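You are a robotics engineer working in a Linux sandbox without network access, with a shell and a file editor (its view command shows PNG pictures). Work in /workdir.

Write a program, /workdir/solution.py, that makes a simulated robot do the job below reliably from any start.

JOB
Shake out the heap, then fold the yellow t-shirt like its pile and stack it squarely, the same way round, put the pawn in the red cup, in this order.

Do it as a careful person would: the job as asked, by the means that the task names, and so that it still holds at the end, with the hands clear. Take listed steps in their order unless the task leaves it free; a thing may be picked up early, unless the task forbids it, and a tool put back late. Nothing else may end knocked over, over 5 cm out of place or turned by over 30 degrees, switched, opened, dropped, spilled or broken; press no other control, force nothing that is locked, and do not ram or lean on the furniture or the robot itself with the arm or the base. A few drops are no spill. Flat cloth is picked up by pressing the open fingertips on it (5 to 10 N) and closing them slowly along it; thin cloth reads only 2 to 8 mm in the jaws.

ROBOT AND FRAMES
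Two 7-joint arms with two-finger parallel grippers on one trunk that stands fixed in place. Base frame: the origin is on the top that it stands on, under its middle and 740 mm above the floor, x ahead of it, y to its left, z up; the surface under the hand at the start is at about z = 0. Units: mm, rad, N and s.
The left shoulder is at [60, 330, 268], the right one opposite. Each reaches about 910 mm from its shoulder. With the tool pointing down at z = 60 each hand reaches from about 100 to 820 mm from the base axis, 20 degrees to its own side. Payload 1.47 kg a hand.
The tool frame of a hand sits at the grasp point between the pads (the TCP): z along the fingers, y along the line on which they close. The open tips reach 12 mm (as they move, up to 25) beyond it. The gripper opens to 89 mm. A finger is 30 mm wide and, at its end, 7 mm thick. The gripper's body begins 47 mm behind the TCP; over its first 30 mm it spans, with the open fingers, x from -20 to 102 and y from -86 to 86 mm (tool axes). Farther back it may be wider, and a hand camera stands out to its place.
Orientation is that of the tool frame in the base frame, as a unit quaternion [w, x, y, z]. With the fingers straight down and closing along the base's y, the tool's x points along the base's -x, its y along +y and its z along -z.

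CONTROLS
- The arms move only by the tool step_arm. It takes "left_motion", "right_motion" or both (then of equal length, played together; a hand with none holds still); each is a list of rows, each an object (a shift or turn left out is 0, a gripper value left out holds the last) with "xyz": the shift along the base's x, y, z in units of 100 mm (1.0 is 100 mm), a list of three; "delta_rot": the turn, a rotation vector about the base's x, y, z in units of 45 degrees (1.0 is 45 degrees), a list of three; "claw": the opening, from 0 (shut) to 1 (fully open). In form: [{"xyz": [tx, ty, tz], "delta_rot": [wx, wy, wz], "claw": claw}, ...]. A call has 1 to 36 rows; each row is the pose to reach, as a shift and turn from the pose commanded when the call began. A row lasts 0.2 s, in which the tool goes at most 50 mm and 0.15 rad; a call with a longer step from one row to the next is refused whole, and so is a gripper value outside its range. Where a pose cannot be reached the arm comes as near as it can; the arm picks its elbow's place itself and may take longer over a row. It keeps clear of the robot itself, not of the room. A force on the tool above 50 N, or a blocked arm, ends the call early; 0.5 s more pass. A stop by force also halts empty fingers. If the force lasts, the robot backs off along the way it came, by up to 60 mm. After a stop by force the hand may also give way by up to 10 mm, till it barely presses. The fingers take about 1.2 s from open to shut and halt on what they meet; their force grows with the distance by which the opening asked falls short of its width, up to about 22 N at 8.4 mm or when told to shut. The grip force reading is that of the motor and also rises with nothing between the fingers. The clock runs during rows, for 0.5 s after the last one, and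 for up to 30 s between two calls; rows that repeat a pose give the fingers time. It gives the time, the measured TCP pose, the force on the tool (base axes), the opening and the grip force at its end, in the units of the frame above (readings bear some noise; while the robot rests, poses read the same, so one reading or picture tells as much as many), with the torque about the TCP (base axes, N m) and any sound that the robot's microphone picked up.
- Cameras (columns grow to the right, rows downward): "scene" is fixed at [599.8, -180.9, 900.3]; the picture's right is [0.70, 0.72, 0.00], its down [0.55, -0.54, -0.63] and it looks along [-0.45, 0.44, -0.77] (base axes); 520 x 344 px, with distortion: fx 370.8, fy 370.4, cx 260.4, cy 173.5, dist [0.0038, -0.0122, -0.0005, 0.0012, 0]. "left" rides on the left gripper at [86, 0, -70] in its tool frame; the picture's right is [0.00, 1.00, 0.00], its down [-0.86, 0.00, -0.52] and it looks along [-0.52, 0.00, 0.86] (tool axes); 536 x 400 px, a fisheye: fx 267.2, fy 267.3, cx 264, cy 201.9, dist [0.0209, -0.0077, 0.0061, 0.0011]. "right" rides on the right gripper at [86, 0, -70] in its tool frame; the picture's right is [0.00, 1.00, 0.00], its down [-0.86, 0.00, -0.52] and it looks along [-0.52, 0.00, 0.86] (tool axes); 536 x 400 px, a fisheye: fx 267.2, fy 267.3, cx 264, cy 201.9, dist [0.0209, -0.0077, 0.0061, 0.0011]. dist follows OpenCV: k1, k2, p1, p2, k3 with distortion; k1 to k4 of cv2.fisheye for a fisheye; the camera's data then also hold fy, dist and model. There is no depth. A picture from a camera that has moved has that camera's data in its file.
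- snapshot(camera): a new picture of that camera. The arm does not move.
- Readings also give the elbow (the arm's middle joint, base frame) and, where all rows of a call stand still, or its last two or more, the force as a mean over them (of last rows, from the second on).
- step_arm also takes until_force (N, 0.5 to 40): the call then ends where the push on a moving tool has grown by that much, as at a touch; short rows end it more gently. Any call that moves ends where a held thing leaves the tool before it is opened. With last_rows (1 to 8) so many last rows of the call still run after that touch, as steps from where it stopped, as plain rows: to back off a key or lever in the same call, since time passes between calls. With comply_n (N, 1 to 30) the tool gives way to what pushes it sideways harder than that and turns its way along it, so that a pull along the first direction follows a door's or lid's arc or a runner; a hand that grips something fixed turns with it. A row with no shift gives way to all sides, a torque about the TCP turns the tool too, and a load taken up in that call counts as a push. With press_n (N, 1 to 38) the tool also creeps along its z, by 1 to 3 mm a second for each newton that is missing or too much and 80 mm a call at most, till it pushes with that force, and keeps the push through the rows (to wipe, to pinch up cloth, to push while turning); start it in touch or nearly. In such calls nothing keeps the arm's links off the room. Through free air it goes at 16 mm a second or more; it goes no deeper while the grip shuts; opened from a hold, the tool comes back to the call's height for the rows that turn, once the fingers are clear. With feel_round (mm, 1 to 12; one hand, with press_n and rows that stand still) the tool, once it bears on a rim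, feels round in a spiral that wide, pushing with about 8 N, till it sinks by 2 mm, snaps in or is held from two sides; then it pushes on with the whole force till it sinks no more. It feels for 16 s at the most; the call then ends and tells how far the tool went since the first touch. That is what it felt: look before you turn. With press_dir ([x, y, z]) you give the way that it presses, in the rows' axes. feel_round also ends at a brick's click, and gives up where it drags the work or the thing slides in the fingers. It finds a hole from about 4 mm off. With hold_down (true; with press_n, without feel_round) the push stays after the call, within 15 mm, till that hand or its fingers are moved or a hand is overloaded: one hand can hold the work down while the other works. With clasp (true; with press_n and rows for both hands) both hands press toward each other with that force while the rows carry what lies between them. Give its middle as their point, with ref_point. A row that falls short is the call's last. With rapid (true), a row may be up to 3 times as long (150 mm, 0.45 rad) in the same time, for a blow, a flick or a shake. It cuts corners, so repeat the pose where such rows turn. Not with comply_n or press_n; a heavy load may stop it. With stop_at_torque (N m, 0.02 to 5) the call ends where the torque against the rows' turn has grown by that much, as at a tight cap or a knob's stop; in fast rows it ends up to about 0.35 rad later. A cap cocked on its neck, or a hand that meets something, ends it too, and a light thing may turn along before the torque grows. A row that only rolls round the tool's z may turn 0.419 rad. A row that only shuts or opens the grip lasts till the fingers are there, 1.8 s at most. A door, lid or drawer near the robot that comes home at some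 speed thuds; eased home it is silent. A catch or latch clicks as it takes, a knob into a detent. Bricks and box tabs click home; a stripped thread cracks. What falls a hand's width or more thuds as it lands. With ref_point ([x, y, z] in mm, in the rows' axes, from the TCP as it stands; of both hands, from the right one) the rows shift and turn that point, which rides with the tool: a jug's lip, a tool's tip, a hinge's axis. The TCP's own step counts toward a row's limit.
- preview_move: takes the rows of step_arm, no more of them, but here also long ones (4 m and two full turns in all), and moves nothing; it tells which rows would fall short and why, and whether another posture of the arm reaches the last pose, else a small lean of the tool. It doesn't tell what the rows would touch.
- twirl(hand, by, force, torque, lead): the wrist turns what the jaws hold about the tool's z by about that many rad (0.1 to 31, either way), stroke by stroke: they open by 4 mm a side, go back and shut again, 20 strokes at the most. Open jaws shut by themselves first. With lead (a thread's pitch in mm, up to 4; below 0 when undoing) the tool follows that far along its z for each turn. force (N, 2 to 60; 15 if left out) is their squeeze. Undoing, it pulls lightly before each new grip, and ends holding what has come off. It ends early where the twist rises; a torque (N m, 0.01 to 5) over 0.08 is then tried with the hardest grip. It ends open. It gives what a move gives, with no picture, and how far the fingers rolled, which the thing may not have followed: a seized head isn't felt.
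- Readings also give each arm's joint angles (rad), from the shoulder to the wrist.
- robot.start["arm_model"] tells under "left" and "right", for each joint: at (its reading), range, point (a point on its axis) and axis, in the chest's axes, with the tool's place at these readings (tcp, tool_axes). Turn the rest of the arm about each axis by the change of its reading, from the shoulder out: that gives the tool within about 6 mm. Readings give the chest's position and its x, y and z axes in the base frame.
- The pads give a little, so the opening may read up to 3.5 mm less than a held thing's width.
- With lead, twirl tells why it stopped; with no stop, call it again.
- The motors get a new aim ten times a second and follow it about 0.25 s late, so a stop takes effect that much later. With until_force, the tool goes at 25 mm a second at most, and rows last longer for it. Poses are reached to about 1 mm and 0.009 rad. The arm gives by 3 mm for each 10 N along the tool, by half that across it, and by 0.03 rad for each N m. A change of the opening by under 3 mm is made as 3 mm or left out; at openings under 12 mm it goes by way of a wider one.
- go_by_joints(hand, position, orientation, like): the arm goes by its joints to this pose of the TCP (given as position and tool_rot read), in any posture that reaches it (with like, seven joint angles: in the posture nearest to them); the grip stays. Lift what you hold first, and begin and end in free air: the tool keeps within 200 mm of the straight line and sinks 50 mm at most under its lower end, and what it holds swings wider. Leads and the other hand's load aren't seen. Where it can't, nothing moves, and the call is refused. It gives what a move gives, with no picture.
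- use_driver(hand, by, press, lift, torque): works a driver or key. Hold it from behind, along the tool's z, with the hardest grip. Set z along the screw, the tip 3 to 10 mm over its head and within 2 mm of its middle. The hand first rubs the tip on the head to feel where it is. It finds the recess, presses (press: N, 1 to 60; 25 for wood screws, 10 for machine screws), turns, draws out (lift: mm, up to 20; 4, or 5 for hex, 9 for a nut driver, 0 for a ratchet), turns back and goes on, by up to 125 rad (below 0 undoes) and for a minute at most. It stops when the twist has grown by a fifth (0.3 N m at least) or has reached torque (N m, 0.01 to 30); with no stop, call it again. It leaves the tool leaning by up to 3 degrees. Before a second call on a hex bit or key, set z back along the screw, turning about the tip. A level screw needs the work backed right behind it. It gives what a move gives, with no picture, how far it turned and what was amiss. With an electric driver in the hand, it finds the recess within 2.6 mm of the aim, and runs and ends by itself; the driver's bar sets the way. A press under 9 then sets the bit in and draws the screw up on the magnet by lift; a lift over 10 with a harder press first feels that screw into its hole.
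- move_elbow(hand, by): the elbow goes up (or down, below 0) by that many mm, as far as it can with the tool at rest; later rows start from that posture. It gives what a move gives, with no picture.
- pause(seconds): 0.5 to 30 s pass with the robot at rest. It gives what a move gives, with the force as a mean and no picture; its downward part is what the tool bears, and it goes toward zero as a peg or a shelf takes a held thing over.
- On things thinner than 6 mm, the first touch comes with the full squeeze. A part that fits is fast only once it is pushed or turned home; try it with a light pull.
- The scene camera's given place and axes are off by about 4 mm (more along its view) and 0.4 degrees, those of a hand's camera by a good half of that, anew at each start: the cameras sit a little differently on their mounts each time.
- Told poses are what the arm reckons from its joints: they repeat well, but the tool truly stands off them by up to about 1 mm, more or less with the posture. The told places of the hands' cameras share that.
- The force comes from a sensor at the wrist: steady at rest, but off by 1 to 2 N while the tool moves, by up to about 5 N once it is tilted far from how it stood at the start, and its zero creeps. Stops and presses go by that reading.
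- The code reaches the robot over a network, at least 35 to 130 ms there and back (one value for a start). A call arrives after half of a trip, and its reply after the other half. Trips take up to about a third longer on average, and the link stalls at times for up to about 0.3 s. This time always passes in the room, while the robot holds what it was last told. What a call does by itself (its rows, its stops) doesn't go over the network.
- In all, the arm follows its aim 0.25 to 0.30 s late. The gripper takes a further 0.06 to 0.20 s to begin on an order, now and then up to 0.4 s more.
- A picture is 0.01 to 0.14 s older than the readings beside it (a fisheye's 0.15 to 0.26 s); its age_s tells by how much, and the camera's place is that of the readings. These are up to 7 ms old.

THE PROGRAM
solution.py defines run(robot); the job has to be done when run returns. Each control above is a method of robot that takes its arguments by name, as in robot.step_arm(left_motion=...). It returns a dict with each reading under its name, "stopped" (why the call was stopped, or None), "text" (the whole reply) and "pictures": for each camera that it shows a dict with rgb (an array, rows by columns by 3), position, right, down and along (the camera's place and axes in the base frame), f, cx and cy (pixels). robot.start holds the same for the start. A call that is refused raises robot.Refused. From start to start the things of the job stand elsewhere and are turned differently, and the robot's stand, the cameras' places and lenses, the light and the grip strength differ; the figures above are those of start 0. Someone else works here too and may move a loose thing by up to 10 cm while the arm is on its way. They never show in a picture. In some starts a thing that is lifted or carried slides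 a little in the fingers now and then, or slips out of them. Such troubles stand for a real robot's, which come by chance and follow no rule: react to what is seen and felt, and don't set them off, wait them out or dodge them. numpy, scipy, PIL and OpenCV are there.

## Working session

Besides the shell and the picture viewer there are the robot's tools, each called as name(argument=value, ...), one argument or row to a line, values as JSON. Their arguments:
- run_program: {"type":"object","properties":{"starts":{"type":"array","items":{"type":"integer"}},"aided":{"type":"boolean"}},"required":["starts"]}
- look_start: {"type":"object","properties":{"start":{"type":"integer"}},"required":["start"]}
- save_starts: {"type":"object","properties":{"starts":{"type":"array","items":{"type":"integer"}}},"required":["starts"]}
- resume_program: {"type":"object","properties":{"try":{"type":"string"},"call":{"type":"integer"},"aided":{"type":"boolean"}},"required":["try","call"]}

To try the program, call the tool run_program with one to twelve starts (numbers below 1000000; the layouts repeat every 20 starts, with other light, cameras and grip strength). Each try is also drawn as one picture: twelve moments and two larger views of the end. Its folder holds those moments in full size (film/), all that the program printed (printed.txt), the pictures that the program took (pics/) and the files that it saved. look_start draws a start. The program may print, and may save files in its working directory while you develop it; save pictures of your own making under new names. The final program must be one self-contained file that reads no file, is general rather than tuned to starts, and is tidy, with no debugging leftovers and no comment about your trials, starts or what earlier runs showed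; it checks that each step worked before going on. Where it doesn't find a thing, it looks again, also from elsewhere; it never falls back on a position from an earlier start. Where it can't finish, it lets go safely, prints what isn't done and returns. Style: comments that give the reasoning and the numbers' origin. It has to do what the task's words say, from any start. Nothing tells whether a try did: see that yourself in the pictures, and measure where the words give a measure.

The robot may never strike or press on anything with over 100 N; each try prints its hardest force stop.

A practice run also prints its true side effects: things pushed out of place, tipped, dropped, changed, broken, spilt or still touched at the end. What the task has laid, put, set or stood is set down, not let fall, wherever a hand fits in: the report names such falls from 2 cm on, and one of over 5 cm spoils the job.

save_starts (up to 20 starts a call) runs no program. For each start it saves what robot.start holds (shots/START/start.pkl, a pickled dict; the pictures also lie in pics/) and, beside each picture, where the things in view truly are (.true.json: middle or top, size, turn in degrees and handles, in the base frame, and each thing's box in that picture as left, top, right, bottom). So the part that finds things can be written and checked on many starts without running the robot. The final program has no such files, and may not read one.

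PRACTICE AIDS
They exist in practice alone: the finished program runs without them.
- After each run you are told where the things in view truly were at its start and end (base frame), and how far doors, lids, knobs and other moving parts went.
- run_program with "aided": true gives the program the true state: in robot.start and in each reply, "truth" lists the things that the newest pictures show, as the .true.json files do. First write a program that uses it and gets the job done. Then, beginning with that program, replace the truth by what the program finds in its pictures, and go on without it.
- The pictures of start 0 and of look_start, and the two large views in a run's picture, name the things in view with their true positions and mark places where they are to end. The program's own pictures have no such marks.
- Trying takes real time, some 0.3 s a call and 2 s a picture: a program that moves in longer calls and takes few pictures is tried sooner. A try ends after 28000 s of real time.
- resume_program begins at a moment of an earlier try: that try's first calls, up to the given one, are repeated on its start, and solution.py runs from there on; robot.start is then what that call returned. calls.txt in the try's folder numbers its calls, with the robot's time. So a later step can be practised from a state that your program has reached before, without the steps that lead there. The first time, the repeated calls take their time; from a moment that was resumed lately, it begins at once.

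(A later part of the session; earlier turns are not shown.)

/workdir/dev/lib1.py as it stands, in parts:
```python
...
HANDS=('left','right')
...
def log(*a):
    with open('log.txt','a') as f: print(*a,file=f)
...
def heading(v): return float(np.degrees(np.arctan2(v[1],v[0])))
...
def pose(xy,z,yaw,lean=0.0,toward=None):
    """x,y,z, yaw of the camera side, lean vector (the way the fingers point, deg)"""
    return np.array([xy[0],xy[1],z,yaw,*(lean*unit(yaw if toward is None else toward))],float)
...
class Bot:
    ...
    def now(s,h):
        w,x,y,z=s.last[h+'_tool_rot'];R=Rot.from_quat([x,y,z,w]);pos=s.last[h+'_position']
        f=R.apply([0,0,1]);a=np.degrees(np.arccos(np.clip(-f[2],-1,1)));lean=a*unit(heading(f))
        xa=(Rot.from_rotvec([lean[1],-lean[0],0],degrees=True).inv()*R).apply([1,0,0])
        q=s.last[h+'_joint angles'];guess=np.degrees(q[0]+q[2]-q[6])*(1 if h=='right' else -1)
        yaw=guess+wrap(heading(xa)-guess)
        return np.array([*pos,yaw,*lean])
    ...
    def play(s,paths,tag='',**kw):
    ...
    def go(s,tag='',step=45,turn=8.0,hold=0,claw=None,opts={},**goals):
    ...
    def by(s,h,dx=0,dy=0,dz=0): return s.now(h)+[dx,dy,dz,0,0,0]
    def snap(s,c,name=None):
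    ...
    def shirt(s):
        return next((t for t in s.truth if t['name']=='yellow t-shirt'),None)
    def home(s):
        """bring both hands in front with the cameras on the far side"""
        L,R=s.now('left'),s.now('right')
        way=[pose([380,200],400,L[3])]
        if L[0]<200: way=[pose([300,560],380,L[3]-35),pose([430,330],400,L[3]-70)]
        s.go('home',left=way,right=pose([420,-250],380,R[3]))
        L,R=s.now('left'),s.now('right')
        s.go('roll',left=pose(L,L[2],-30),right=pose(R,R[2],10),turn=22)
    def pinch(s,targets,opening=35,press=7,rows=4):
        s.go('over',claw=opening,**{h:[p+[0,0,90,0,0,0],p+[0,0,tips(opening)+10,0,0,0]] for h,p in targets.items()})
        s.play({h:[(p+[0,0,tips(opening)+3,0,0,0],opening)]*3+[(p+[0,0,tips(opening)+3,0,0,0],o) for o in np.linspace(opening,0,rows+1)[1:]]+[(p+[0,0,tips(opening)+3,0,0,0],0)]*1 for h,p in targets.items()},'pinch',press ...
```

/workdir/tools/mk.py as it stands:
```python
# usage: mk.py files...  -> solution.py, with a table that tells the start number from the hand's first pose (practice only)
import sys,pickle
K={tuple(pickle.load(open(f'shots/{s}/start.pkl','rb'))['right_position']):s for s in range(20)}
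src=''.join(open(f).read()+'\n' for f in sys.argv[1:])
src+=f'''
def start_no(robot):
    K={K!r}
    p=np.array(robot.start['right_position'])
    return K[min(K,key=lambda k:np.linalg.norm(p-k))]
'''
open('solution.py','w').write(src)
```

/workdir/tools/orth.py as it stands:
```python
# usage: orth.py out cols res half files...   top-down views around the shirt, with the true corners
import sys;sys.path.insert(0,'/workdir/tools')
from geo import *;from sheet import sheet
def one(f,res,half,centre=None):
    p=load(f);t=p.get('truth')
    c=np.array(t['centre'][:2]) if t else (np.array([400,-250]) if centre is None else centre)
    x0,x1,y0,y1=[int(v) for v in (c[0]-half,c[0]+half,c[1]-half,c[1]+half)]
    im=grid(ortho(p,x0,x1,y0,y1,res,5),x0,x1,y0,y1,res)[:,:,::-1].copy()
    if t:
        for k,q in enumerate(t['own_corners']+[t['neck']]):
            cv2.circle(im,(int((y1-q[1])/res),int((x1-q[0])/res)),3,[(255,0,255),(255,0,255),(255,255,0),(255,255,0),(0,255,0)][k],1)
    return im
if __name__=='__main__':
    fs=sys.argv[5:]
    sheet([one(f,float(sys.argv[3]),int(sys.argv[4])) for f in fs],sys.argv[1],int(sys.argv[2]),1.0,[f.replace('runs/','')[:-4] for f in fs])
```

View /workdir/view/a.png

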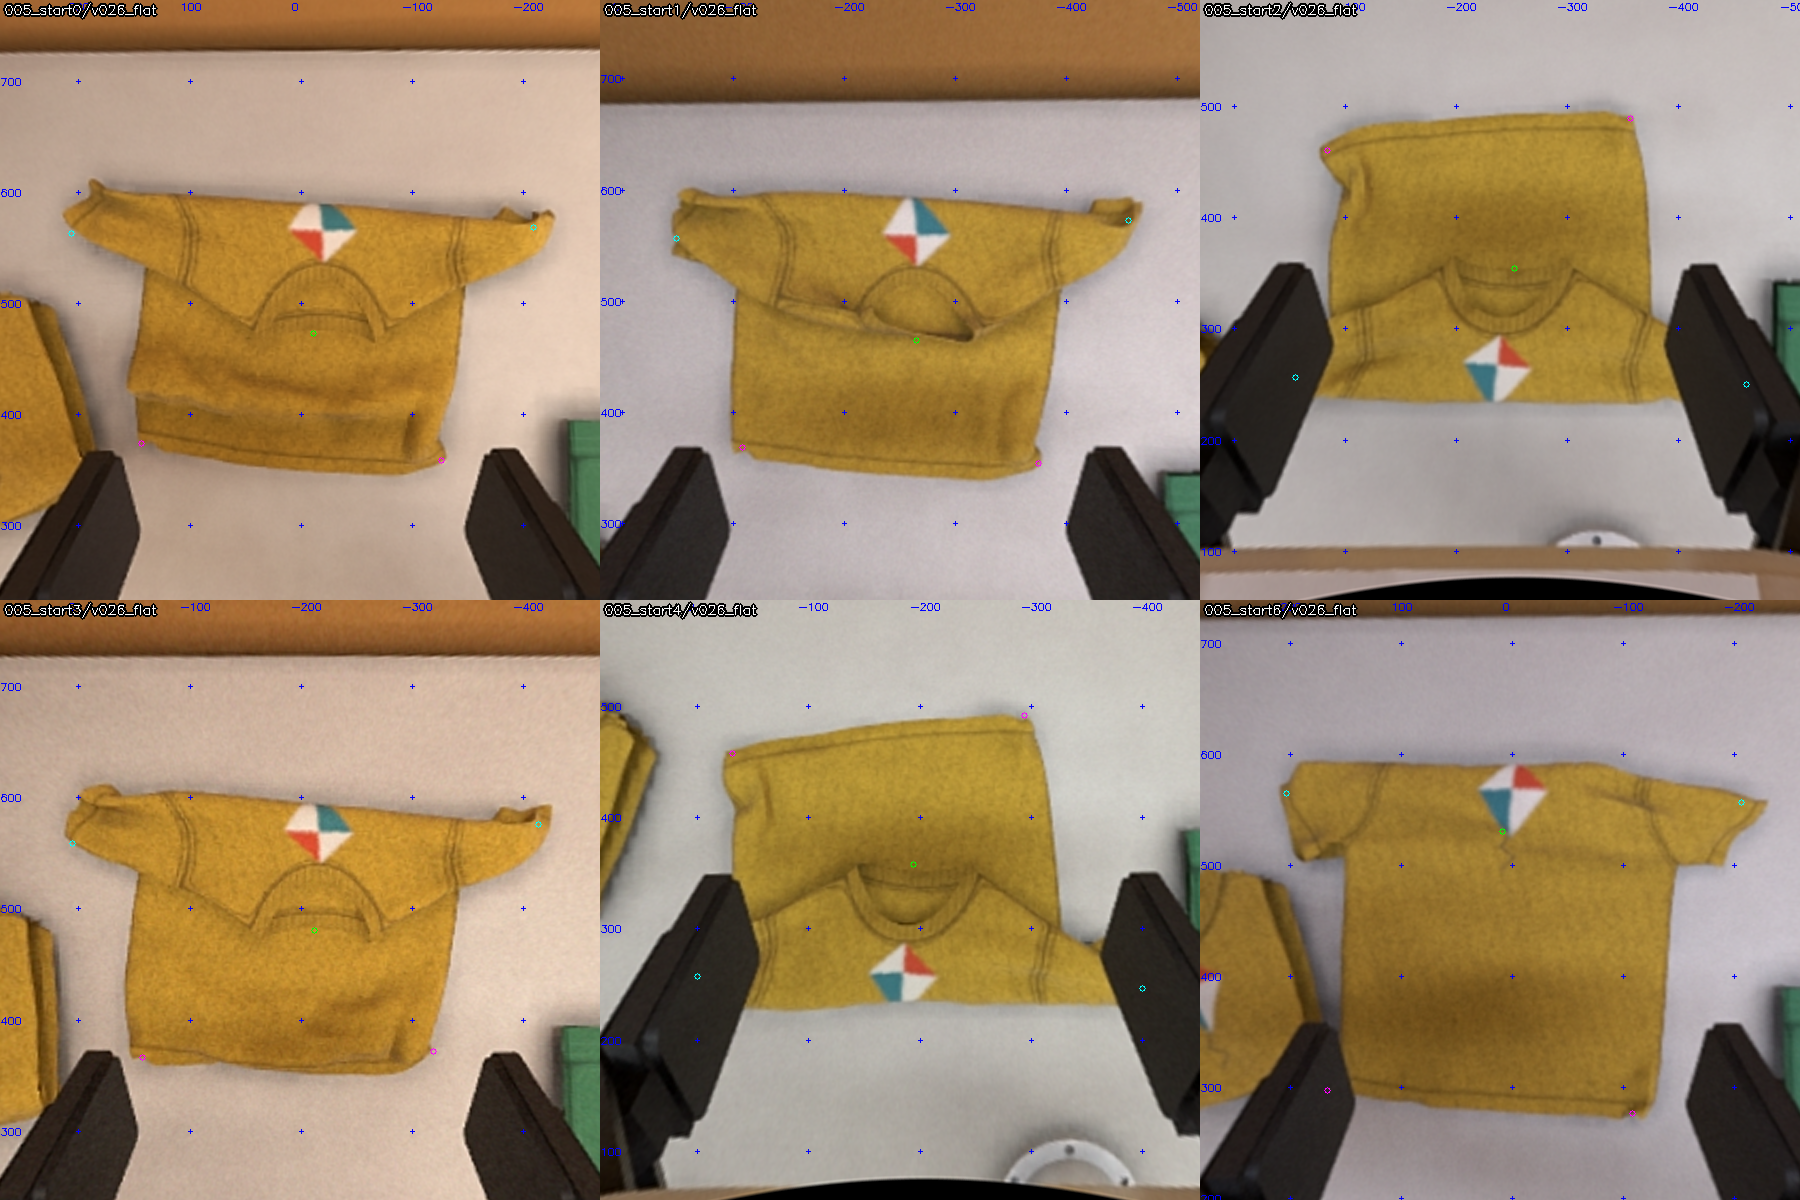

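View /workdir/view/b.png

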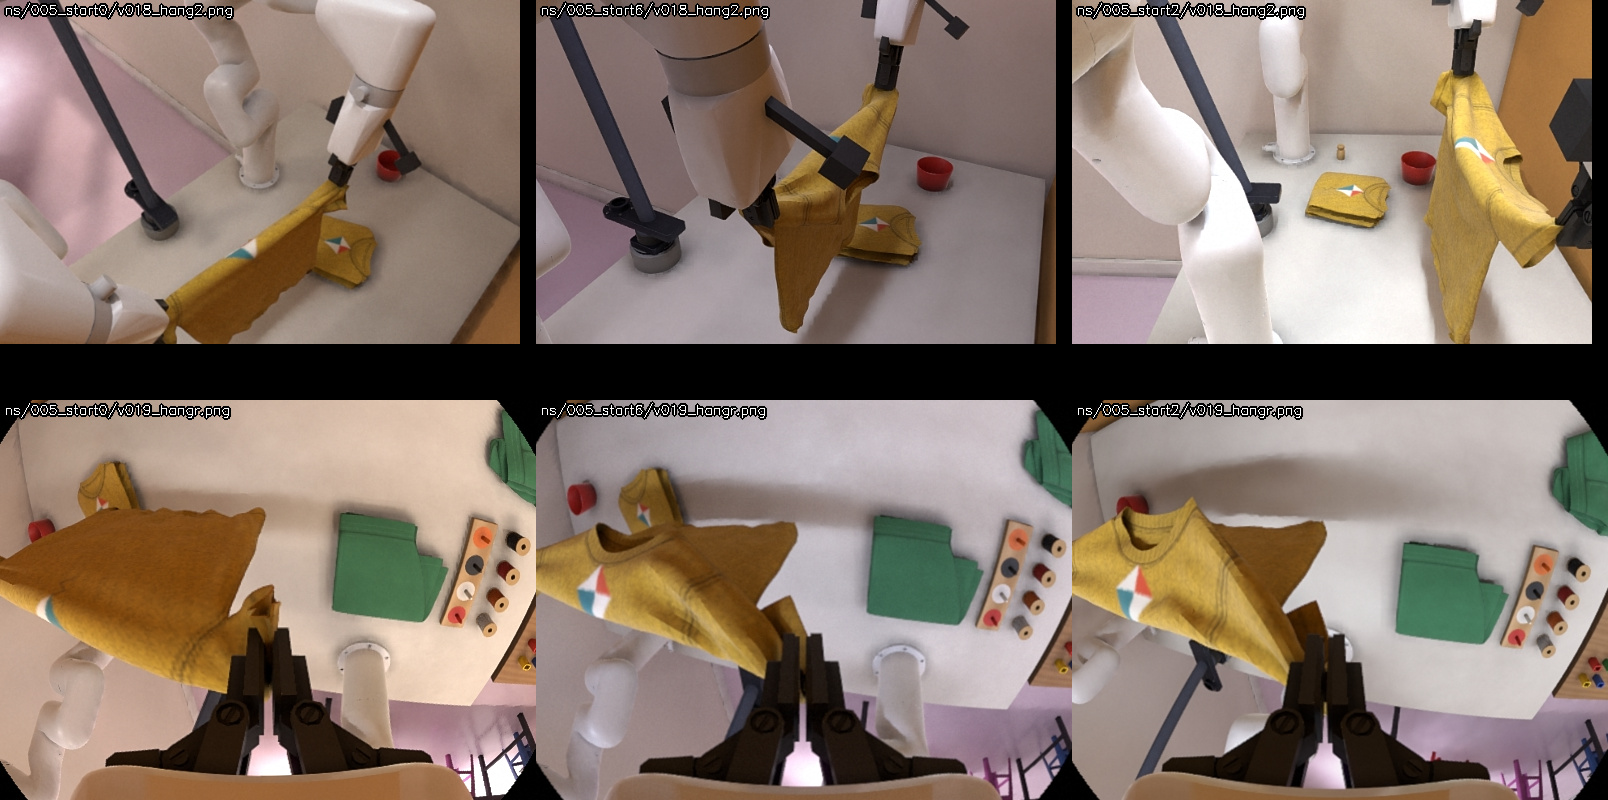

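```bash
cd /workdir; cat > dev/aid.py <<'E'
def both(x,yc,z,half,lean=15,yl=0,yr=0): return dict(left=pose([x,yc+half],z,yl,lean,-90),right=pose([x,yc-half],z,yr,lean,90))
def ways(*w): return {h:[k[h] for k in w] for h in HANDS}
def look(b,name,c=None):
    c=b.shirt()['centre'] if c is None else c
    b.go('look',claw=89,left=pose([400,max(c[1]+400,150)],330,-30),right=pose([c[0]-40,c[1]],330,0,31))
    return b.snap('right',name)
def aided_sleeves(b,away):
    heap=b.shirt();c=np.array(heap['centre'])[:2]
    b.home()
    tipsxy=sorted([np.array(p[:2]) for p in heap['own_corners'][2:]],key=lambda p:-p[1])
    T={}
    for h,p in zip(HANDS,tipsxy):
        d=(p-c)/np.linalg.norm(p-c)
        T[h]=pose(p-d*14,0,{'left':0,'right':-70}[h],10,{'left':-90,'right':110}[h]*1) 
        T[h][4:]=(0,0)
    b.pinch({'left':T['left']},30,rows=1);b.go('up',left=b.by('left',0,30,30))
    b.pinch({'right':T['right']},30,rows=1)
    yc=c[1]-40
    up={h:b.by(h,dz=120) for h in HANDS}
    x0,x1=(200,520) if away else (560,260)
    b.go('lift',**ways(up,both(400,yc,400,200),both(x0,yc,330,200),both(x1,yc,40,200)),step=[45,45,45,40])
    b.go('open',claw=40,**{h:b.now(h) for h in HANDS})
    b.go('up',**{h:b.by(h,dz=100) for h in HANDS})
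    look(b,'sleeves',[400,yc])
    return yc
E
cat > dev/e4.py <<'E'
def run(robot):
    b=Bot(robot);s=start_no(robot);log('START',s)
    #        away1 away2 style opening shake
    V={0:(1,0,'drag',30,1),6:(1,1,'drag',30,1),16:(0,1,'drag',20,0),3:(1,0,'fast',30,1),4:(0,0,'fast',20,1),9:(0,1,'swing',30,0),
       1:(1,0,'swing',20,0),2:(0,1,'long',30,1),5:(1,1,'long',25,0),7:(0,0,'drag',25,0),12:(0,1,'fast',25,0),15:(1,0,'long',25,0)}[s]
    log(V)
    yc=aided_sleeves(b,V[0])
    t=b.shirt();H=sorted([np.array(p[:2]) for p in t['own_corners'][:2]],key=lambda p:-p[1])
    e=(H[0]-H[1])/np.linalg.norm(H[0]-H[1]);n=np.array([e[1],-e[0]]);n*=np.sign(n@(np.array(t['centre'][:2])-H[0]))
    a=heading(e)
    b.pinch({'left':pose(H[0]-e*10+n*10,0,a-180,15),'right':pose(H[1]+e*10+n*10,0,a,0)},V[3],rows=1)
    half=np.linalg.norm(H[0]-H[1])/2-10
    B=lambda x,z,hf=None: both(x,yc,z,hf or half,15,-90,90)
    up={h:b.by(h,dz=120) for h in HANDS}
    b.go('lift',**ways(up,B(400,440)),hold=2)
    if V[4]:
        u,d=B(400,500),B(400,430)
        b.play({h:[(u[h],None),(d[h],None)]*2+[(d[h],None)] for h in HANDS},'shake',rapid=True)
    b.snap('scene','hang')
    sg=1 if V[1] else -1
    X=lambda d: 400+sg*d
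    if V[2]=='drag': b.go('lay',**ways(B(X(-180),410),B(X(180),40)),step=[45,35])
    if V[2]=='long': b.go('lay',**ways(B(X(-180),410),B(X(-170),380),B(X(100),100),B(X(200),40)),step=[45,35,35,35])
    if V[2]=='fast':
        b.go('lay',**ways(B(X(-180),410)),hold=2)
        b.go('lay',**ways(B(X(180),45)),step=110,opts=dict(rapid=True),hold=1)
    if V[2]=='swing':
        b.go('lay',**ways(B(X(150),420)),hold=2)
        b.go('lay',**ways(B(X(-140),380),B(X(180),45)),step=140,opts=dict(rapid=True),hold=1)
    b.go('open',claw=40,**{h:b.now(h) for h in HANDS})
    b.go('up',**{h:b.by(h,dz=100) for h in HANDS})
    look(b,'flat',[400,yc])
E
python3 tools/mk.py dev/lib1.py dev/aid.py dev/e4.py
```

```text
(no output)
```

run_program(
  starts=[0,6,16,3,4,9,1,2,5,7,12,15],
  aided=true,
)

```text
start 0: the program ran to its end; ended at 67 s after 22 calls; force stops 0; side effects: none; picture: runs/006_start0/film.png
truly, at the start (base frame, mm): yellow t-shirt middle [369.0, 13.0, 35.0], its own corners (two of the hem, then the upper outer ends) [[468.0, 31.0, 2.0], [381.0, 50.0, 2.0], [291.0, 76.0, 6.0], [407.0, -79.0, 1.0]], the middle of its top edge [273.0, -24.0, 8.0], 22% lying open; pawn middle [217.0, 608.0, 23.0], turned -74.0 degrees; red cup middle [342.0, 625.0, 29.0], turned -106.0 degrees; folded yellow t-shirt middle [399.0, 292.0, 30.0], turned -66.0 degrees; folded yellow t-shirt middle [396.0, 287.0, 10.0], turned -69.0 degrees
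truly, at the end (base frame, mm): yellow t-shirt middle [399.0, -16.0, 5.0], its own corners (two of the hem, then the upper outer ends) [[207.0, -155.0, 8.0], [205.0, 104.0, 13.0], [467.0, 120.0, 1.0], [472.0, -146.0, 4.0]], the middle of its top edge [576.0, -12.0, 2.0], 91% lying open; pawn middle [217.0, 608.0, 23.0], turned -74.0 degrees; red cup middle [342.0, 625.0, 29.0], turned -106.0 degrees; folded yellow t-shirt middle [399.0, 292.0, 30.0], turned -66.0 degrees; folded yellow t-shirt middle [396.0, 287.0, 10.0], turned -69.0 degrees; folded green shorts middle [296.0, -337.0, 23.0], turned -89.0 degrees

start 6: the program crashed; ended at 37 s after 14 calls; force stops 1, the hardest at 58 N; side effects: none; picture: runs/006_start6/film.png
truly, at the start (base frame, mm): yellow t-shirt middle [371.0, 7.0, 35.0], its own corners (two of the hem, then the upper outer ends) [[272.0, -11.0, 2.0], [359.0, -30.0, 2.0], [449.0, -56.0, 6.0], [333.0, 99.0, 1.0]], the middle of its top edge [467.0, 44.0, 8.0], 23% lying open; pawn middle [183.0, 604.0, 23.0], turned -109.0 degrees; red cup middle [457.0, 555.0, 29.0], turned -122.0 degrees; folded yellow t-shirt middle [391.0, 278.0, 30.0], turned -68.0 degrees; folded yellow t-shirt middle [387.0, 273.0, 10.0], turned -71.0 degrees
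truly, at the end (base frame, mm): yellow t-shirt middle [359.0, 139.0, 24.0], its own corners (two of the hem, then the upper outer ends) [[283.0, 235.0, 14.0], [285.0, 139.0, 2.0], [430.0, 134.0, 1.0], [512.0, 175.0, 13.0]], the middle of its top edge [359.0, 130.0, 19.0], 27% lying open; pawn middle [183.0, 604.0, 23.0], turned -109.0 degrees; red cup middle [457.0, 555.0, 29.0], turned -122.0 degrees; folded yellow t-shirt middle [391.0, 278.0, 30.0], turned -68.0 degrees; folded yellow t-shirt middle [387.0, 273.0, 10.0], turned -71.0 degrees
Traceback (most recent call last):
  File "solution.py", line 121, in run
    b.pinch({'left':pose(H[0]-e*10+n*10,0,a-180,15),'right':pose(H[1]+e*10+n*10,0,a,0)},V[3],rows=1)
    ~~~~~~~^^^^^^^^^^^^^^^^^^^^^^^^^^^^^^^^^^^^^^^^^^^^^^^^^^^^^^^^^^^^^^^^^^^^^^^^^^^^^^^^^^^^^^^^^
  File "solution.py", line 83, in pinch
    s.play({h:[(p+[0,0,tips(opening)+3,0,0,0],opening)]*3+[(p+[0,0,tips(opening)+3,0,0,0],o) for o in np.linspace(opening,0,rows+1)[1:]]+[(p+[0,0,tips(opening)+3,0,0,0],0)]*1 for h,p in targets.items()},'pinch',press_n=press)
    ~~~~~~^^^^^^^^^^^^^^^^^^^^^^^^^^^^^^^^^^^^^^^^^^^^^^^^^^^^^^^^^^^^^^^^^^^^^^^^^^^^^^^^^^^^^^^^^^^^^^^^^^^^^^^^^^^^^^^^^^^^^^^^^^^^^^^^^^^^^^^^^^^^^^^^^^^^^^^^^^^^^^^^^^^^^^^^^^^^^^^^^^^^^^^^^^^^^^^^^^^^^^^^^^^^^^^^^^^^^^^
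  File "solution.py", line 45, in play
    s.last=s.r.step_arm(**args,**kw);s.n+=1;s.note(tag,paths)
           ~~~~~~~~~~~~^^^^^^^^^^^^^
Refused: row 1 steps farther than a row can; nothing moved

start 16: the program ran to its end; ended at 59 s after 21 calls; force stops 1, the hardest at 50 N; side effects: none; picture: runs/006_start16/film.png
truly, at the start (base frame, mm): yellow t-shirt middle [371.0, 7.0, 35.0], its own corners (two of the hem, then the upper outer ends) [[272.0, -11.0, 2.0], [359.0, -30.0, 2.0], [449.0, -56.0, 6.0], [333.0, 99.0, 1.0]], the middle of its top edge [467.0, 44.0, 8.0], 23% lying open; pawn middle [173.0, 604.0, 23.0], turned -95.0 degrees; red cup middle [342.0, 578.0, 29.0], turned -69.0 degrees; folded yellow t-shirt middle [396.0, 312.0, 30.0], turned -97.0 degrees
truly, at the end (base frame, mm): yellow t-shirt middle [233.0, -51.0, 23.0], its own corners (two of the hem, then the upper outer ends) [[195.0, 77.0, 32.0], [170.0, 92.0, 6.0], [291.0, -113.0, 1.0], [233.0, -180.0, 5.0]], the middle of its top edge [308.0, -112.0, 20.0], 26% lying open; pawn middle [173.0, 604.0, 23.0], turned -95.0 degrees; red cup middle [342.0, 578.0, 29.0], turned -69.0 degrees; folded yellow t-shirt middle [394.0, 316.0, 30.0], turned -98.0 degrees; folded yellow t-shirt middle [387.0, 307.0, 10.0], turned -100.0 degrees; folded green shorts middle [292.0, -343.0, 23.0], turned -88.0 degrees

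start 3: the program ran to its end; ended at 66 s after 23 calls; force stops 0; side effects: none; picture: runs/006_start3/film.png
truly, at the start (base frame, mm): yellow t-shirt middle [369.0, -187.0, 35.0], its own corners (two of the hem, then the upper outer ends) [[468.0, -169.0, 2.0], [381.0, -150.0, 2.0], [291.0, -124.0, 6.0], [407.0, -279.0, 1.0]], the middle of its top edge [273.0, -224.0, 8.0], 22% lying open; pawn middle [210.0, 421.0, 23.0], turned -114.0 degrees; red cup middle [336.0, 450.0, 29.0], turned -84.0 degrees; folded yellow t-shirt middle [402.0, 108.0, 30.0], turned -81.0 degrees; folded yellow t-shirt middle [397.0, 104.0, 10.0], turned -84.0 degrees
truly, at the end (base frame, mm): yellow t-shirt middle [395.0, -220.0, 6.0], its own corners (two of the hem, then the upper outer ends) [[204.0, -359.0, 3.0], [204.0, -96.0, 10.0], [456.0, -52.0, 3.0], [471.0, -378.0, 1.0]], the middle of its top edge [566.0, -213.0, 2.0], 90% lying open; pawn middle [210.0, 421.0, 23.0], turned -114.0 degrees; red cup middle [336.0, 450.0, 29.0], turned -84.0 degrees; folded yellow t-shirt middle [402.0, 108.0, 30.0], turned -81.0 degrees; folded yellow t-shirt middle [397.0, 104.0, 10.0], turned -84.0 degrees; folded green shorts middle [296.0, -537.0, 23.0], turned -89.0 degrees

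start 4: the program crashed; ended at 34 s after 14 calls; force stops 1, the hardest at 55 N; side effects: none; picture: runs/006_start4/film.png
truly, at the start (base frame, mm): yellow t-shirt middle [371.0, -193.0, 35.0], its own corners (two of the hem, then the upper outer ends) [[272.0, -211.0, 2.0], [359.0, -230.0, 2.0], [449.0, -256.0, 6.0], [333.0, -101.0, 1.0]], the middle of its top edge [467.0, -156.0, 8.0], 23% lying open; pawn middle [201.0, 392.0, 23.0], turned -56.0 degrees; red cup middle [322.0, 367.0, 29.0], turned -107.0 degrees; folded yellow t-shirt middle [428.0, 140.0, 30.0], turned -105.0 degrees; folded yellow t-shirt middle [418.0, 134.0, 10.0], turned -108.0 degrees
truly, at the end (base frame, mm): yellow t-shirt middle [369.0, -68.0, 22.0], its own corners (two of the hem, then the upper outer ends) [[374.0, 44.0, 2.0], [357.0, -87.0, 2.0], [439.0, -234.0, 5.0], [441.0, 25.0, 4.0]], the middle of its top edge [457.0, -71.0, 13.0], 32% lying open; pawn middle [201.0, 392.0, 23.0], turned -56.0 degrees; red cup middle [322.0, 367.0, 29.0], turned -107.0 degrees; folded yellow t-shirt middle [428.0, 140.0, 30.0], turned -105.0 degrees; folded yellow t-shirt middle [418.0, 134.0, 10.0], turned -108.0 degrees
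Traceback (most recent call last):
  File "solution.py", line 121, in run
    b.pinch({'left':pose(H[0]-e*10+n*10,0,a-180,15),'right':pose(H[1]+e*10+n*10,0,a,0)},V[3],rows=1)
    ~~~~~~~^^^^^^^^^^^^^^^^^^^^^^^^^^^^^^^^^^^^^^^^^^^^^^^^^^^^^^^^^^^^^^^^^^^^^^^^^^^^^^^^^^^^^^^^^
  File "solution.py", line 83, in pinch
    s.play({h:[(p+[0,0,tips(opening)+3,0,0,0],opening)]*3+[(p+[0,0,tips(opening)+3,0,0,0],o) for o in np.linspace(opening,0,rows+1)[1:]]+[(p+[0,0,tips(opening)+3,0,0,0],0)]*1 for h,p in targets.items()},'pinch',press_n=press)
    ~~~~~~^^^^^^^^^^^^^^^^^^^^^^^^^^^^^^^^^^^^^^^^^^^^^^^^^^^^^^^^^^^^^^^^^^^^^^^^^^^^^^^^^^^^^^^^^^^^^^^^^^^^^^^^^^^^^^^^^^^^^^^^^^^^^^^^^^^^^^^^^^^^^^^^^^^^^^^^^^^^^^^^^^^^^^^^^^^^^^^^^^^^^^^^^^^^^^^^^^^^^^^^^^^^^^^^^^^^^^^
  File "solution.py", line 45, in play
    s.last=s.r.step_arm(**args,**kw);s.n+=1;s.note(tag,paths)
           ~~~~~~~~~~~~^^^^^^^^^^^^^
Refused: row 1 steps farther than a row can; nothing moved

start 9: the program crashed; ended at 33 s after 14 calls; force stops 1, the hardest at 56 N; side effects: none; picture: runs/006_start9/film.png
truly, at the start (base frame, mm): yellow t-shirt middle [371.0, -193.0, 35.0], its own corners (two of the hem, then the upper outer ends) [[272.0, -211.0, 2.0], [359.0, -230.0, 2.0], [449.0, -256.0, 6.0], [333.0, -101.0, 1.0]], the middle of its top edge [467.0, -156.0, 8.0], 23% lying open; pawn middle [186.0, 430.0, 23.0], turned -53.0 degrees; red cup middle [319.0, 421.0, 29.0], turned -99.0 degrees; folded yellow t-shirt middle [308.0, 105.0, 30.0], turned -103.0 degrees; folded yellow t-shirt middle [298.0, 99.0, 10.0], turned -106.0 degrees
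truly, at the end (base frame, mm): yellow t-shirt middle [389.0, -37.0, 29.0], its own corners (two of the hem, then the upper outer ends) [[322.0, -23.0, 10.0], [385.0, -67.0, 1.0], [450.0, -115.0, 5.0], [424.0, 57.0, 1.0]], the middle of its top edge [481.0, -48.0, 2.0], 21% lying open; pawn middle [186.0, 430.0, 23.0], turned -53.0 degrees; red cup middle [319.0, 421.0, 29.0], turned -99.0 degrees; folded yellow t-shirt middle [308.0, 105.0, 30.0], turned -103.0 degrees; folded yellow t-shirt middle [298.0, 99.0, 10.0], turned -106.0 degrees
Traceback (most recent call last):
  File "solution.py", line 121, in run
    b.pinch({'left':pose(H[0]-e*10+n*10,0,a-180,15),'right':pose(H[1]+e*10+n*10,0,a,0)},V[3],rows=1)
    ~~~~~~~^^^^^^^^^^^^^^^^^^^^^^^^^^^^^^^^^^^^^^^^^^^^^^^^^^^^^^^^^^^^^^^^^^^^^^^^^^^^^^^^^^^^^^^^^
  File "solution.py", line 83, in pinch
    s.play({h:[(p+[0,0,tips(opening)+3,0,0,0],opening)]*3+[(p+[0,0,tips(opening)+3,0,0,0],o) for o in np.linspace(opening,0,rows+1)[1:]]+[(p+[0,0,tips(opening)+3,0,0,0],0)]*1 for h,p in targets.items()},'pinch',press_n=press)
    ~~~~~~^^^^^^^^^^^^^^^^^^^^^^^^^^^^^^^^^^^^^^^^^^^^^^^^^^^^^^^^^^^^^^^^^^^^^^^^^^^^^^^^^^^^^^^^^^^^^^^^^^^^^^^^^^^^^^^^^^^^^^^^^^^^^^^^^^^^^^^^^^^^^^^^^^^^^^^^^^^^^^^^^^^^^^^^^^^^^^^^^^^^^^^^^^^^^^^^^^^^^^^^^^^^^^^^^^^^^^^
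  File "solution.py", line 45, in play
    s.last=s.r.step_arm(**args,**kw);s.n+=1;s.note(tag,paths)
           ~~~~~~~~~~~~^^^^^^^^^^^^^
Refused: row 1 steps farther than a row can; nothing moved

start 1: the program ran to its end; ended at 62 s after 22 calls; force stops 0; side effects: none; picture: runs/006_start1/film.png
truly, at the start (base frame, mm): yellow t-shirt middle [319.0, -237.0, 35.0], its own corners (two of the hem, then the upper outer ends) [[418.0, -219.0, 2.0], [331.0, -200.0, 2.0], [241.0, -174.0, 6.0], [357.0, -329.0, 1.0]], the middle of its top edge [223.0, -274.0, 8.0], 22% lying open; pawn middle [277.0, 366.0, 23.0], turned -62.0 degrees; red cup middle [367.0, 284.0, 29.0], turned -105.0 degrees; folded yellow t-shirt middle [211.0, 98.0, 30.0], turned -102.0 degrees; folded yellow t-shirt middle [202.0, 92.0, 10.0], turned -104.0 degrees
truly, at the end (base frame, mm): yellow t-shirt middle [538.0, -273.0, 19.0], its own corners (two of the hem, then the upper outer ends) [[529.0, -358.0, 55.0], [637.0, -168.0, 11.0], [522.0, -103.0, 2.0], [531.0, -433.0, 8.0]], the middle of its top edge [493.0, -269.0, 2.0], 32% lying open; pawn middle [277.0, 366.0, 23.0], turned -62.0 degrees; red cup middle [367.0, 284.0, 29.0], turned -105.0 degrees; folded yellow t-shirt middle [211.0, 98.0, 30.0], turned -102.0 degrees; folded yellow t-shirt middle [202.0, 92.0, 10.0], turned -104.0 degrees; folded green shorts middle [246.0, -587.0, 23.0], turned -89.0 degrees

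start 2: the program ran to its end; ended at 59 s after 22 calls; force stops 0; side effects: none; picture: runs/006_start2/film.png
truly, at the start (base frame, mm): yellow t-shirt middle [321.0, -243.0, 35.0], its own corners (two of the hem, then the upper outer ends) [[222.0, -261.0, 2.0], [309.0, -280.0, 2.0], [399.0, -306.0, 6.0], [283.0, -151.0, 1.0]], the middle of its top edge [417.0, -206.0, 8.0], 23% lying open; pawn middle [201.0, 314.0, 23.0], turned -117.0 degrees; red cup middle [409.0, 218.0, 29.0], turned -91.0 degrees; folded yellow t-shirt middle [230.0, 102.0, 30.0], turned -100.0 degrees; folded yellow t-shirt middle [222.0, 96.0, 10.0], turned -103.0 degrees
truly, at the end (base frame, mm): yellow t-shirt middle [493.0, -309.0, 15.0], its own corners (two of the hem, then the upper outer ends) [[600.0, -191.0, 9.0], [353.0, -206.0, 10.0], [375.0, -284.0, 1.0], [548.0, -435.0, 8.0]], the middle of its top edge [537.0, -358.0, 2.0], 41% lying open; pawn middle [201.0, 314.0, 23.0], turned -117.0 degrees; red cup middle [409.0, 218.0, 29.0], turned -91.0 degrees; folded yellow t-shirt middle [230.0, 102.0, 30.0], turned -100.0 degrees; folded yellow t-shirt middle [222.0, 96.0, 10.0], turned -103.0 degrees

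start 5: the program ran to its end; ended at 64 s after 21 calls; force stops 0; side effects: none; picture: runs/006_start5/film.png
truly, at the start (base frame, mm): yellow t-shirt middle [319.0, -237.0, 35.0], its own corners (two of the hem, then the upper outer ends) [[418.0, -219.0, 2.0], [331.0, -200.0, 2.0], [241.0, -174.0, 6.0], [357.0, -329.0, 1.0]], the middle of its top edge [223.0, -274.0, 8.0], 22% lying open; pawn middle [157.0, 268.0, 23.0], turned -67.0 degrees; red cup middle [321.0, 273.0, 29.0], turned -110.0 degrees; folded yellow t-shirt middle [274.0, 69.0, 30.0], turned -75.0 degrees; folded yellow t-shirt middle [270.0, 64.0, 10.0], turned -78.0 degrees
truly, at the end (base frame, mm): yellow t-shirt middle [422.0, -266.0, 6.0], its own corners (two of the hem, then the upper outer ends) [[607.0, -400.0, 14.0], [601.0, -150.0, 11.0], [320.0, -63.0, 8.0], [395.0, -387.0, 1.0]], the middle of its top edge [249.0, -278.0, 3.0], 87% lying open; pawn middle [157.0, 268.0, 23.0], turned -67.0 degrees; red cup middle [321.0, 273.0, 29.0], turned -110.0 degrees; folded yellow t-shirt middle [274.0, 69.0, 30.0], turned -75.0 degrees; folded yellow t-shirt middle [270.0, 64.0, 10.0], turned -78.0 degrees; folded green shorts middle [246.0, -587.0, 23.0], turned -89.0 degrees

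start 7: the program ran to its end; ended at 55 s after 21 calls; force stops 0; side effects: none; picture: runs/006_start7/film.png
truly, at the start (base frame, mm): yellow t-shirt middle [319.0, -237.0, 35.0], its own corners (two of the hem, then the upper outer ends) [[418.0, -219.0, 2.0], [331.0, -200.0, 2.0], [241.0, -174.0, 6.0], [357.0, -329.0, 1.0]], the middle of its top edge [223.0, -274.0, 8.0], 22% lying open; pawn middle [175.0, 244.0, 23.0], turned -78.0 degrees; red cup middle [272.0, 350.0, 29.0], turned -122.0 degrees; folded yellow t-shirt middle [345.0, 107.0, 30.0], turned -78.0 degrees; folded yellow t-shirt middle [340.0, 103.0, 10.0], turned -80.0 degrees
truly, at the end (base frame, mm): yellow t-shirt middle [483.0, -69.0, 21.0], its own corners (two of the hem, then the upper outer ends) [[545.0, -195.0, 9.0], [471.0, -231.0, 12.0], [377.0, -24.0, 1.0], [472.0, -136.0, 7.0]], the middle of its top edge [527.0, 62.0, 7.0], 29% lying open; pawn middle [175.0, 244.0, 23.0], turned -78.0 degrees; red cup middle [272.0, 350.0, 29.0], turned -122.0 degrees; folded yellow t-shirt middle [345.0, 107.0, 30.0], turned -78.0 degrees; folded yellow t-shirt middle [340.0, 103.0, 10.0], turned -80.0 degrees

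start 12: the program ran to its end; ended at 56 s after 22 calls; force stops 1, the hardest at 50 N; side effects: none; picture: runs/006_start12/film.png
truly, at the start (base frame, mm): yellow t-shirt middle [319.0, -237.0, 35.0], its own corners (two of the hem, then the upper outer ends) [[418.0, -219.0, 2.0], [331.0, -200.0, 2.0], [241.0, -174.0, 6.0], [357.0, -329.0, 1.0]], the middle of its top edge [223.0, -274.0, 8.0], 22% lying open; pawn middle [220.0, 234.0, 23.0], turned -55.0 degrees; red cup middle [367.0, 291.0, 29.0], turned -116.0 degrees; folded yellow t-shirt middle [254.0, 98.0, 30.0], turned -82.0 degrees; folded yellow t-shirt middle [249.0, 93.0, 10.0], turned -85.0 degrees
truly, at the end (base frame, mm): yellow t-shirt middle [404.0, -273.0, 5.0], its own corners (two of the hem, then the upper outer ends) [[594.0, -415.0, 2.0], [598.0, -142.0, 11.0], [325.0, -77.0, 4.0], [325.0, -444.0, 5.0]], the middle of its top edge [231.0, -273.0, 2.0], 92% lying open; pawn middle [220.0, 234.0, 23.0], turned -55.0 degrees; red cup middle [367.0, 291.0, 29.0], turned -116.0 degrees; folded yellow t-shirt middle [254.0, 98.0, 30.0], turned -82.0 degrees; folded yellow t-shirt middle [249.0, 93.0, 10.0], turned -85.0 degrees

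start 15: the program ran to its end; ended at 46 s after 21 calls; force stops 0; side effects: none; picture: runs/006_start15/film.png
truly, at the start (base frame, mm): yellow t-shirt middle [321.0, -243.0, 35.0], its own corners (two of the hem, then the upper outer ends) [[222.0, -261.0, 2.0], [309.0, -280.0, 2.0], [399.0, -306.0, 6.0], [283.0, -151.0, 1.0]], the middle of its top edge [417.0, -206.0, 8.0], 23% lying open; pawn middle [294.0, 263.0, 23.0], turned -55.0 degrees; red cup middle [340.0, 356.0, 29.0], turned -99.0 degrees; folded yellow t-shirt middle [296.0, 102.0, 30.0], turned -87.0 degrees; folded yellow t-shirt middle [291.0, 95.0, 10.0], turned -90.0 degrees
truly, at the end (base frame, mm): yellow t-shirt middle [407.0, -261.0, 6.0], its own corners (two of the hem, then the upper outer ends) [[240.0, -96.0, 2.0], [208.0, -374.0, 8.0], [487.0, -476.0, 14.0], [519.0, -75.0, 6.0]], the middle of its top edge [542.0, -285.0, 2.0], 85% lying open; pawn middle [294.0, 263.0, 23.0], turned -55.0 degrees; red cup middle [340.0, 356.0, 29.0], turned -99.0 degrees; folded yellow t-shirt middle [296.0, 102.0, 30.0], turned -87.0 degrees; folded yellow t-shirt middle [291.0, 95.0, 10.0], turned -90.0 degrees; folded green shorts middle [246.0, -587.0, 23.0], turned -89.0 degrees
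```

```bash
cd /workdir; grep -h STOP runs/006*/log.txt | cut -c1-60,250-400; for s in 0 6 16 3 4 9 1 2 5 7 12 15; do F="$F $(ls runs/006_start$s/v*flat.png)"; done; python3 tools/orth.py view/a.png 4 1.2 280 $F; tail -qn2 runs/006_start{0,2}/log.txt | cut -c1-40
```

```text
[8] t=26.9 r=216 lift L[267, -77, 48, 0, 0, -15] F[-2.5, 0.2and): the force on the tool passed its limit at 50 N (the readings are from after th stops so far: 1, the hardest at 50 N
[17] t=51.9 r=395 lay L[240, 44, 383, -96, 2, -12] F[2.9, 1.ht hand): the force on the tool passed its limit at 50 N (the readings are from after the stops so far: 1, the hardest at 50 N
[8] t=24.8 r=212 lift L[380, -50, 326, 0, 0, -10] F[-0.2, 0.t hand): the held thing left the tool; the commanded pose is now the measured one stopped in row 10 (right hand): the held thing left the tool; the com
[13] t=33.8 r=241 over L[391, 66, 88, -92, -2, -20] F[-1.1, ft hand): the force on the tool passed its limit at 55 N (the readings are from after the stops so far: 1, the hardest at 55 N
[13] t=37.1 r=225 over L[315, 268, 132, -72, -1, -17] F[0.5,ft hand): the force on the tool passed its limit at 58 N (the readings are from after the stops so far: 1, the hardest at 58 N
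[8] t=22.7 r=185 lift L[392, -40, 369, 0, 0, -13] F[-0.1, -0right hand): the held thing left the tool; the commanded pose is now the measured one stopped in row 11 (right hand): the held thing left the tool; the
[13] t=32.6 r=228 over L[346, 12, 113, -35, 14, -13] F[-0.8,ight hand): the force on the tool passed its limit at 56 N (the readings are from after th stops so far: 1, the hardest at 56 N
[21] t=66.8 r=386 look L[400, 373, 330, 
[22] snap right flat {'own_corners': [[2
[21] t=59.4 r=399 look L[400, 149, 331, 
[22] snap right flat {'own_corners': [[6ls: cannot access 'runs/006_start6/v*flat.png': No such file or directory
ls: cannot access 'runs/006_start4/v*flat.png': No such file or directory
ls: cannot access 'runs/006_start9/v*flat.png': No such file or directory
```

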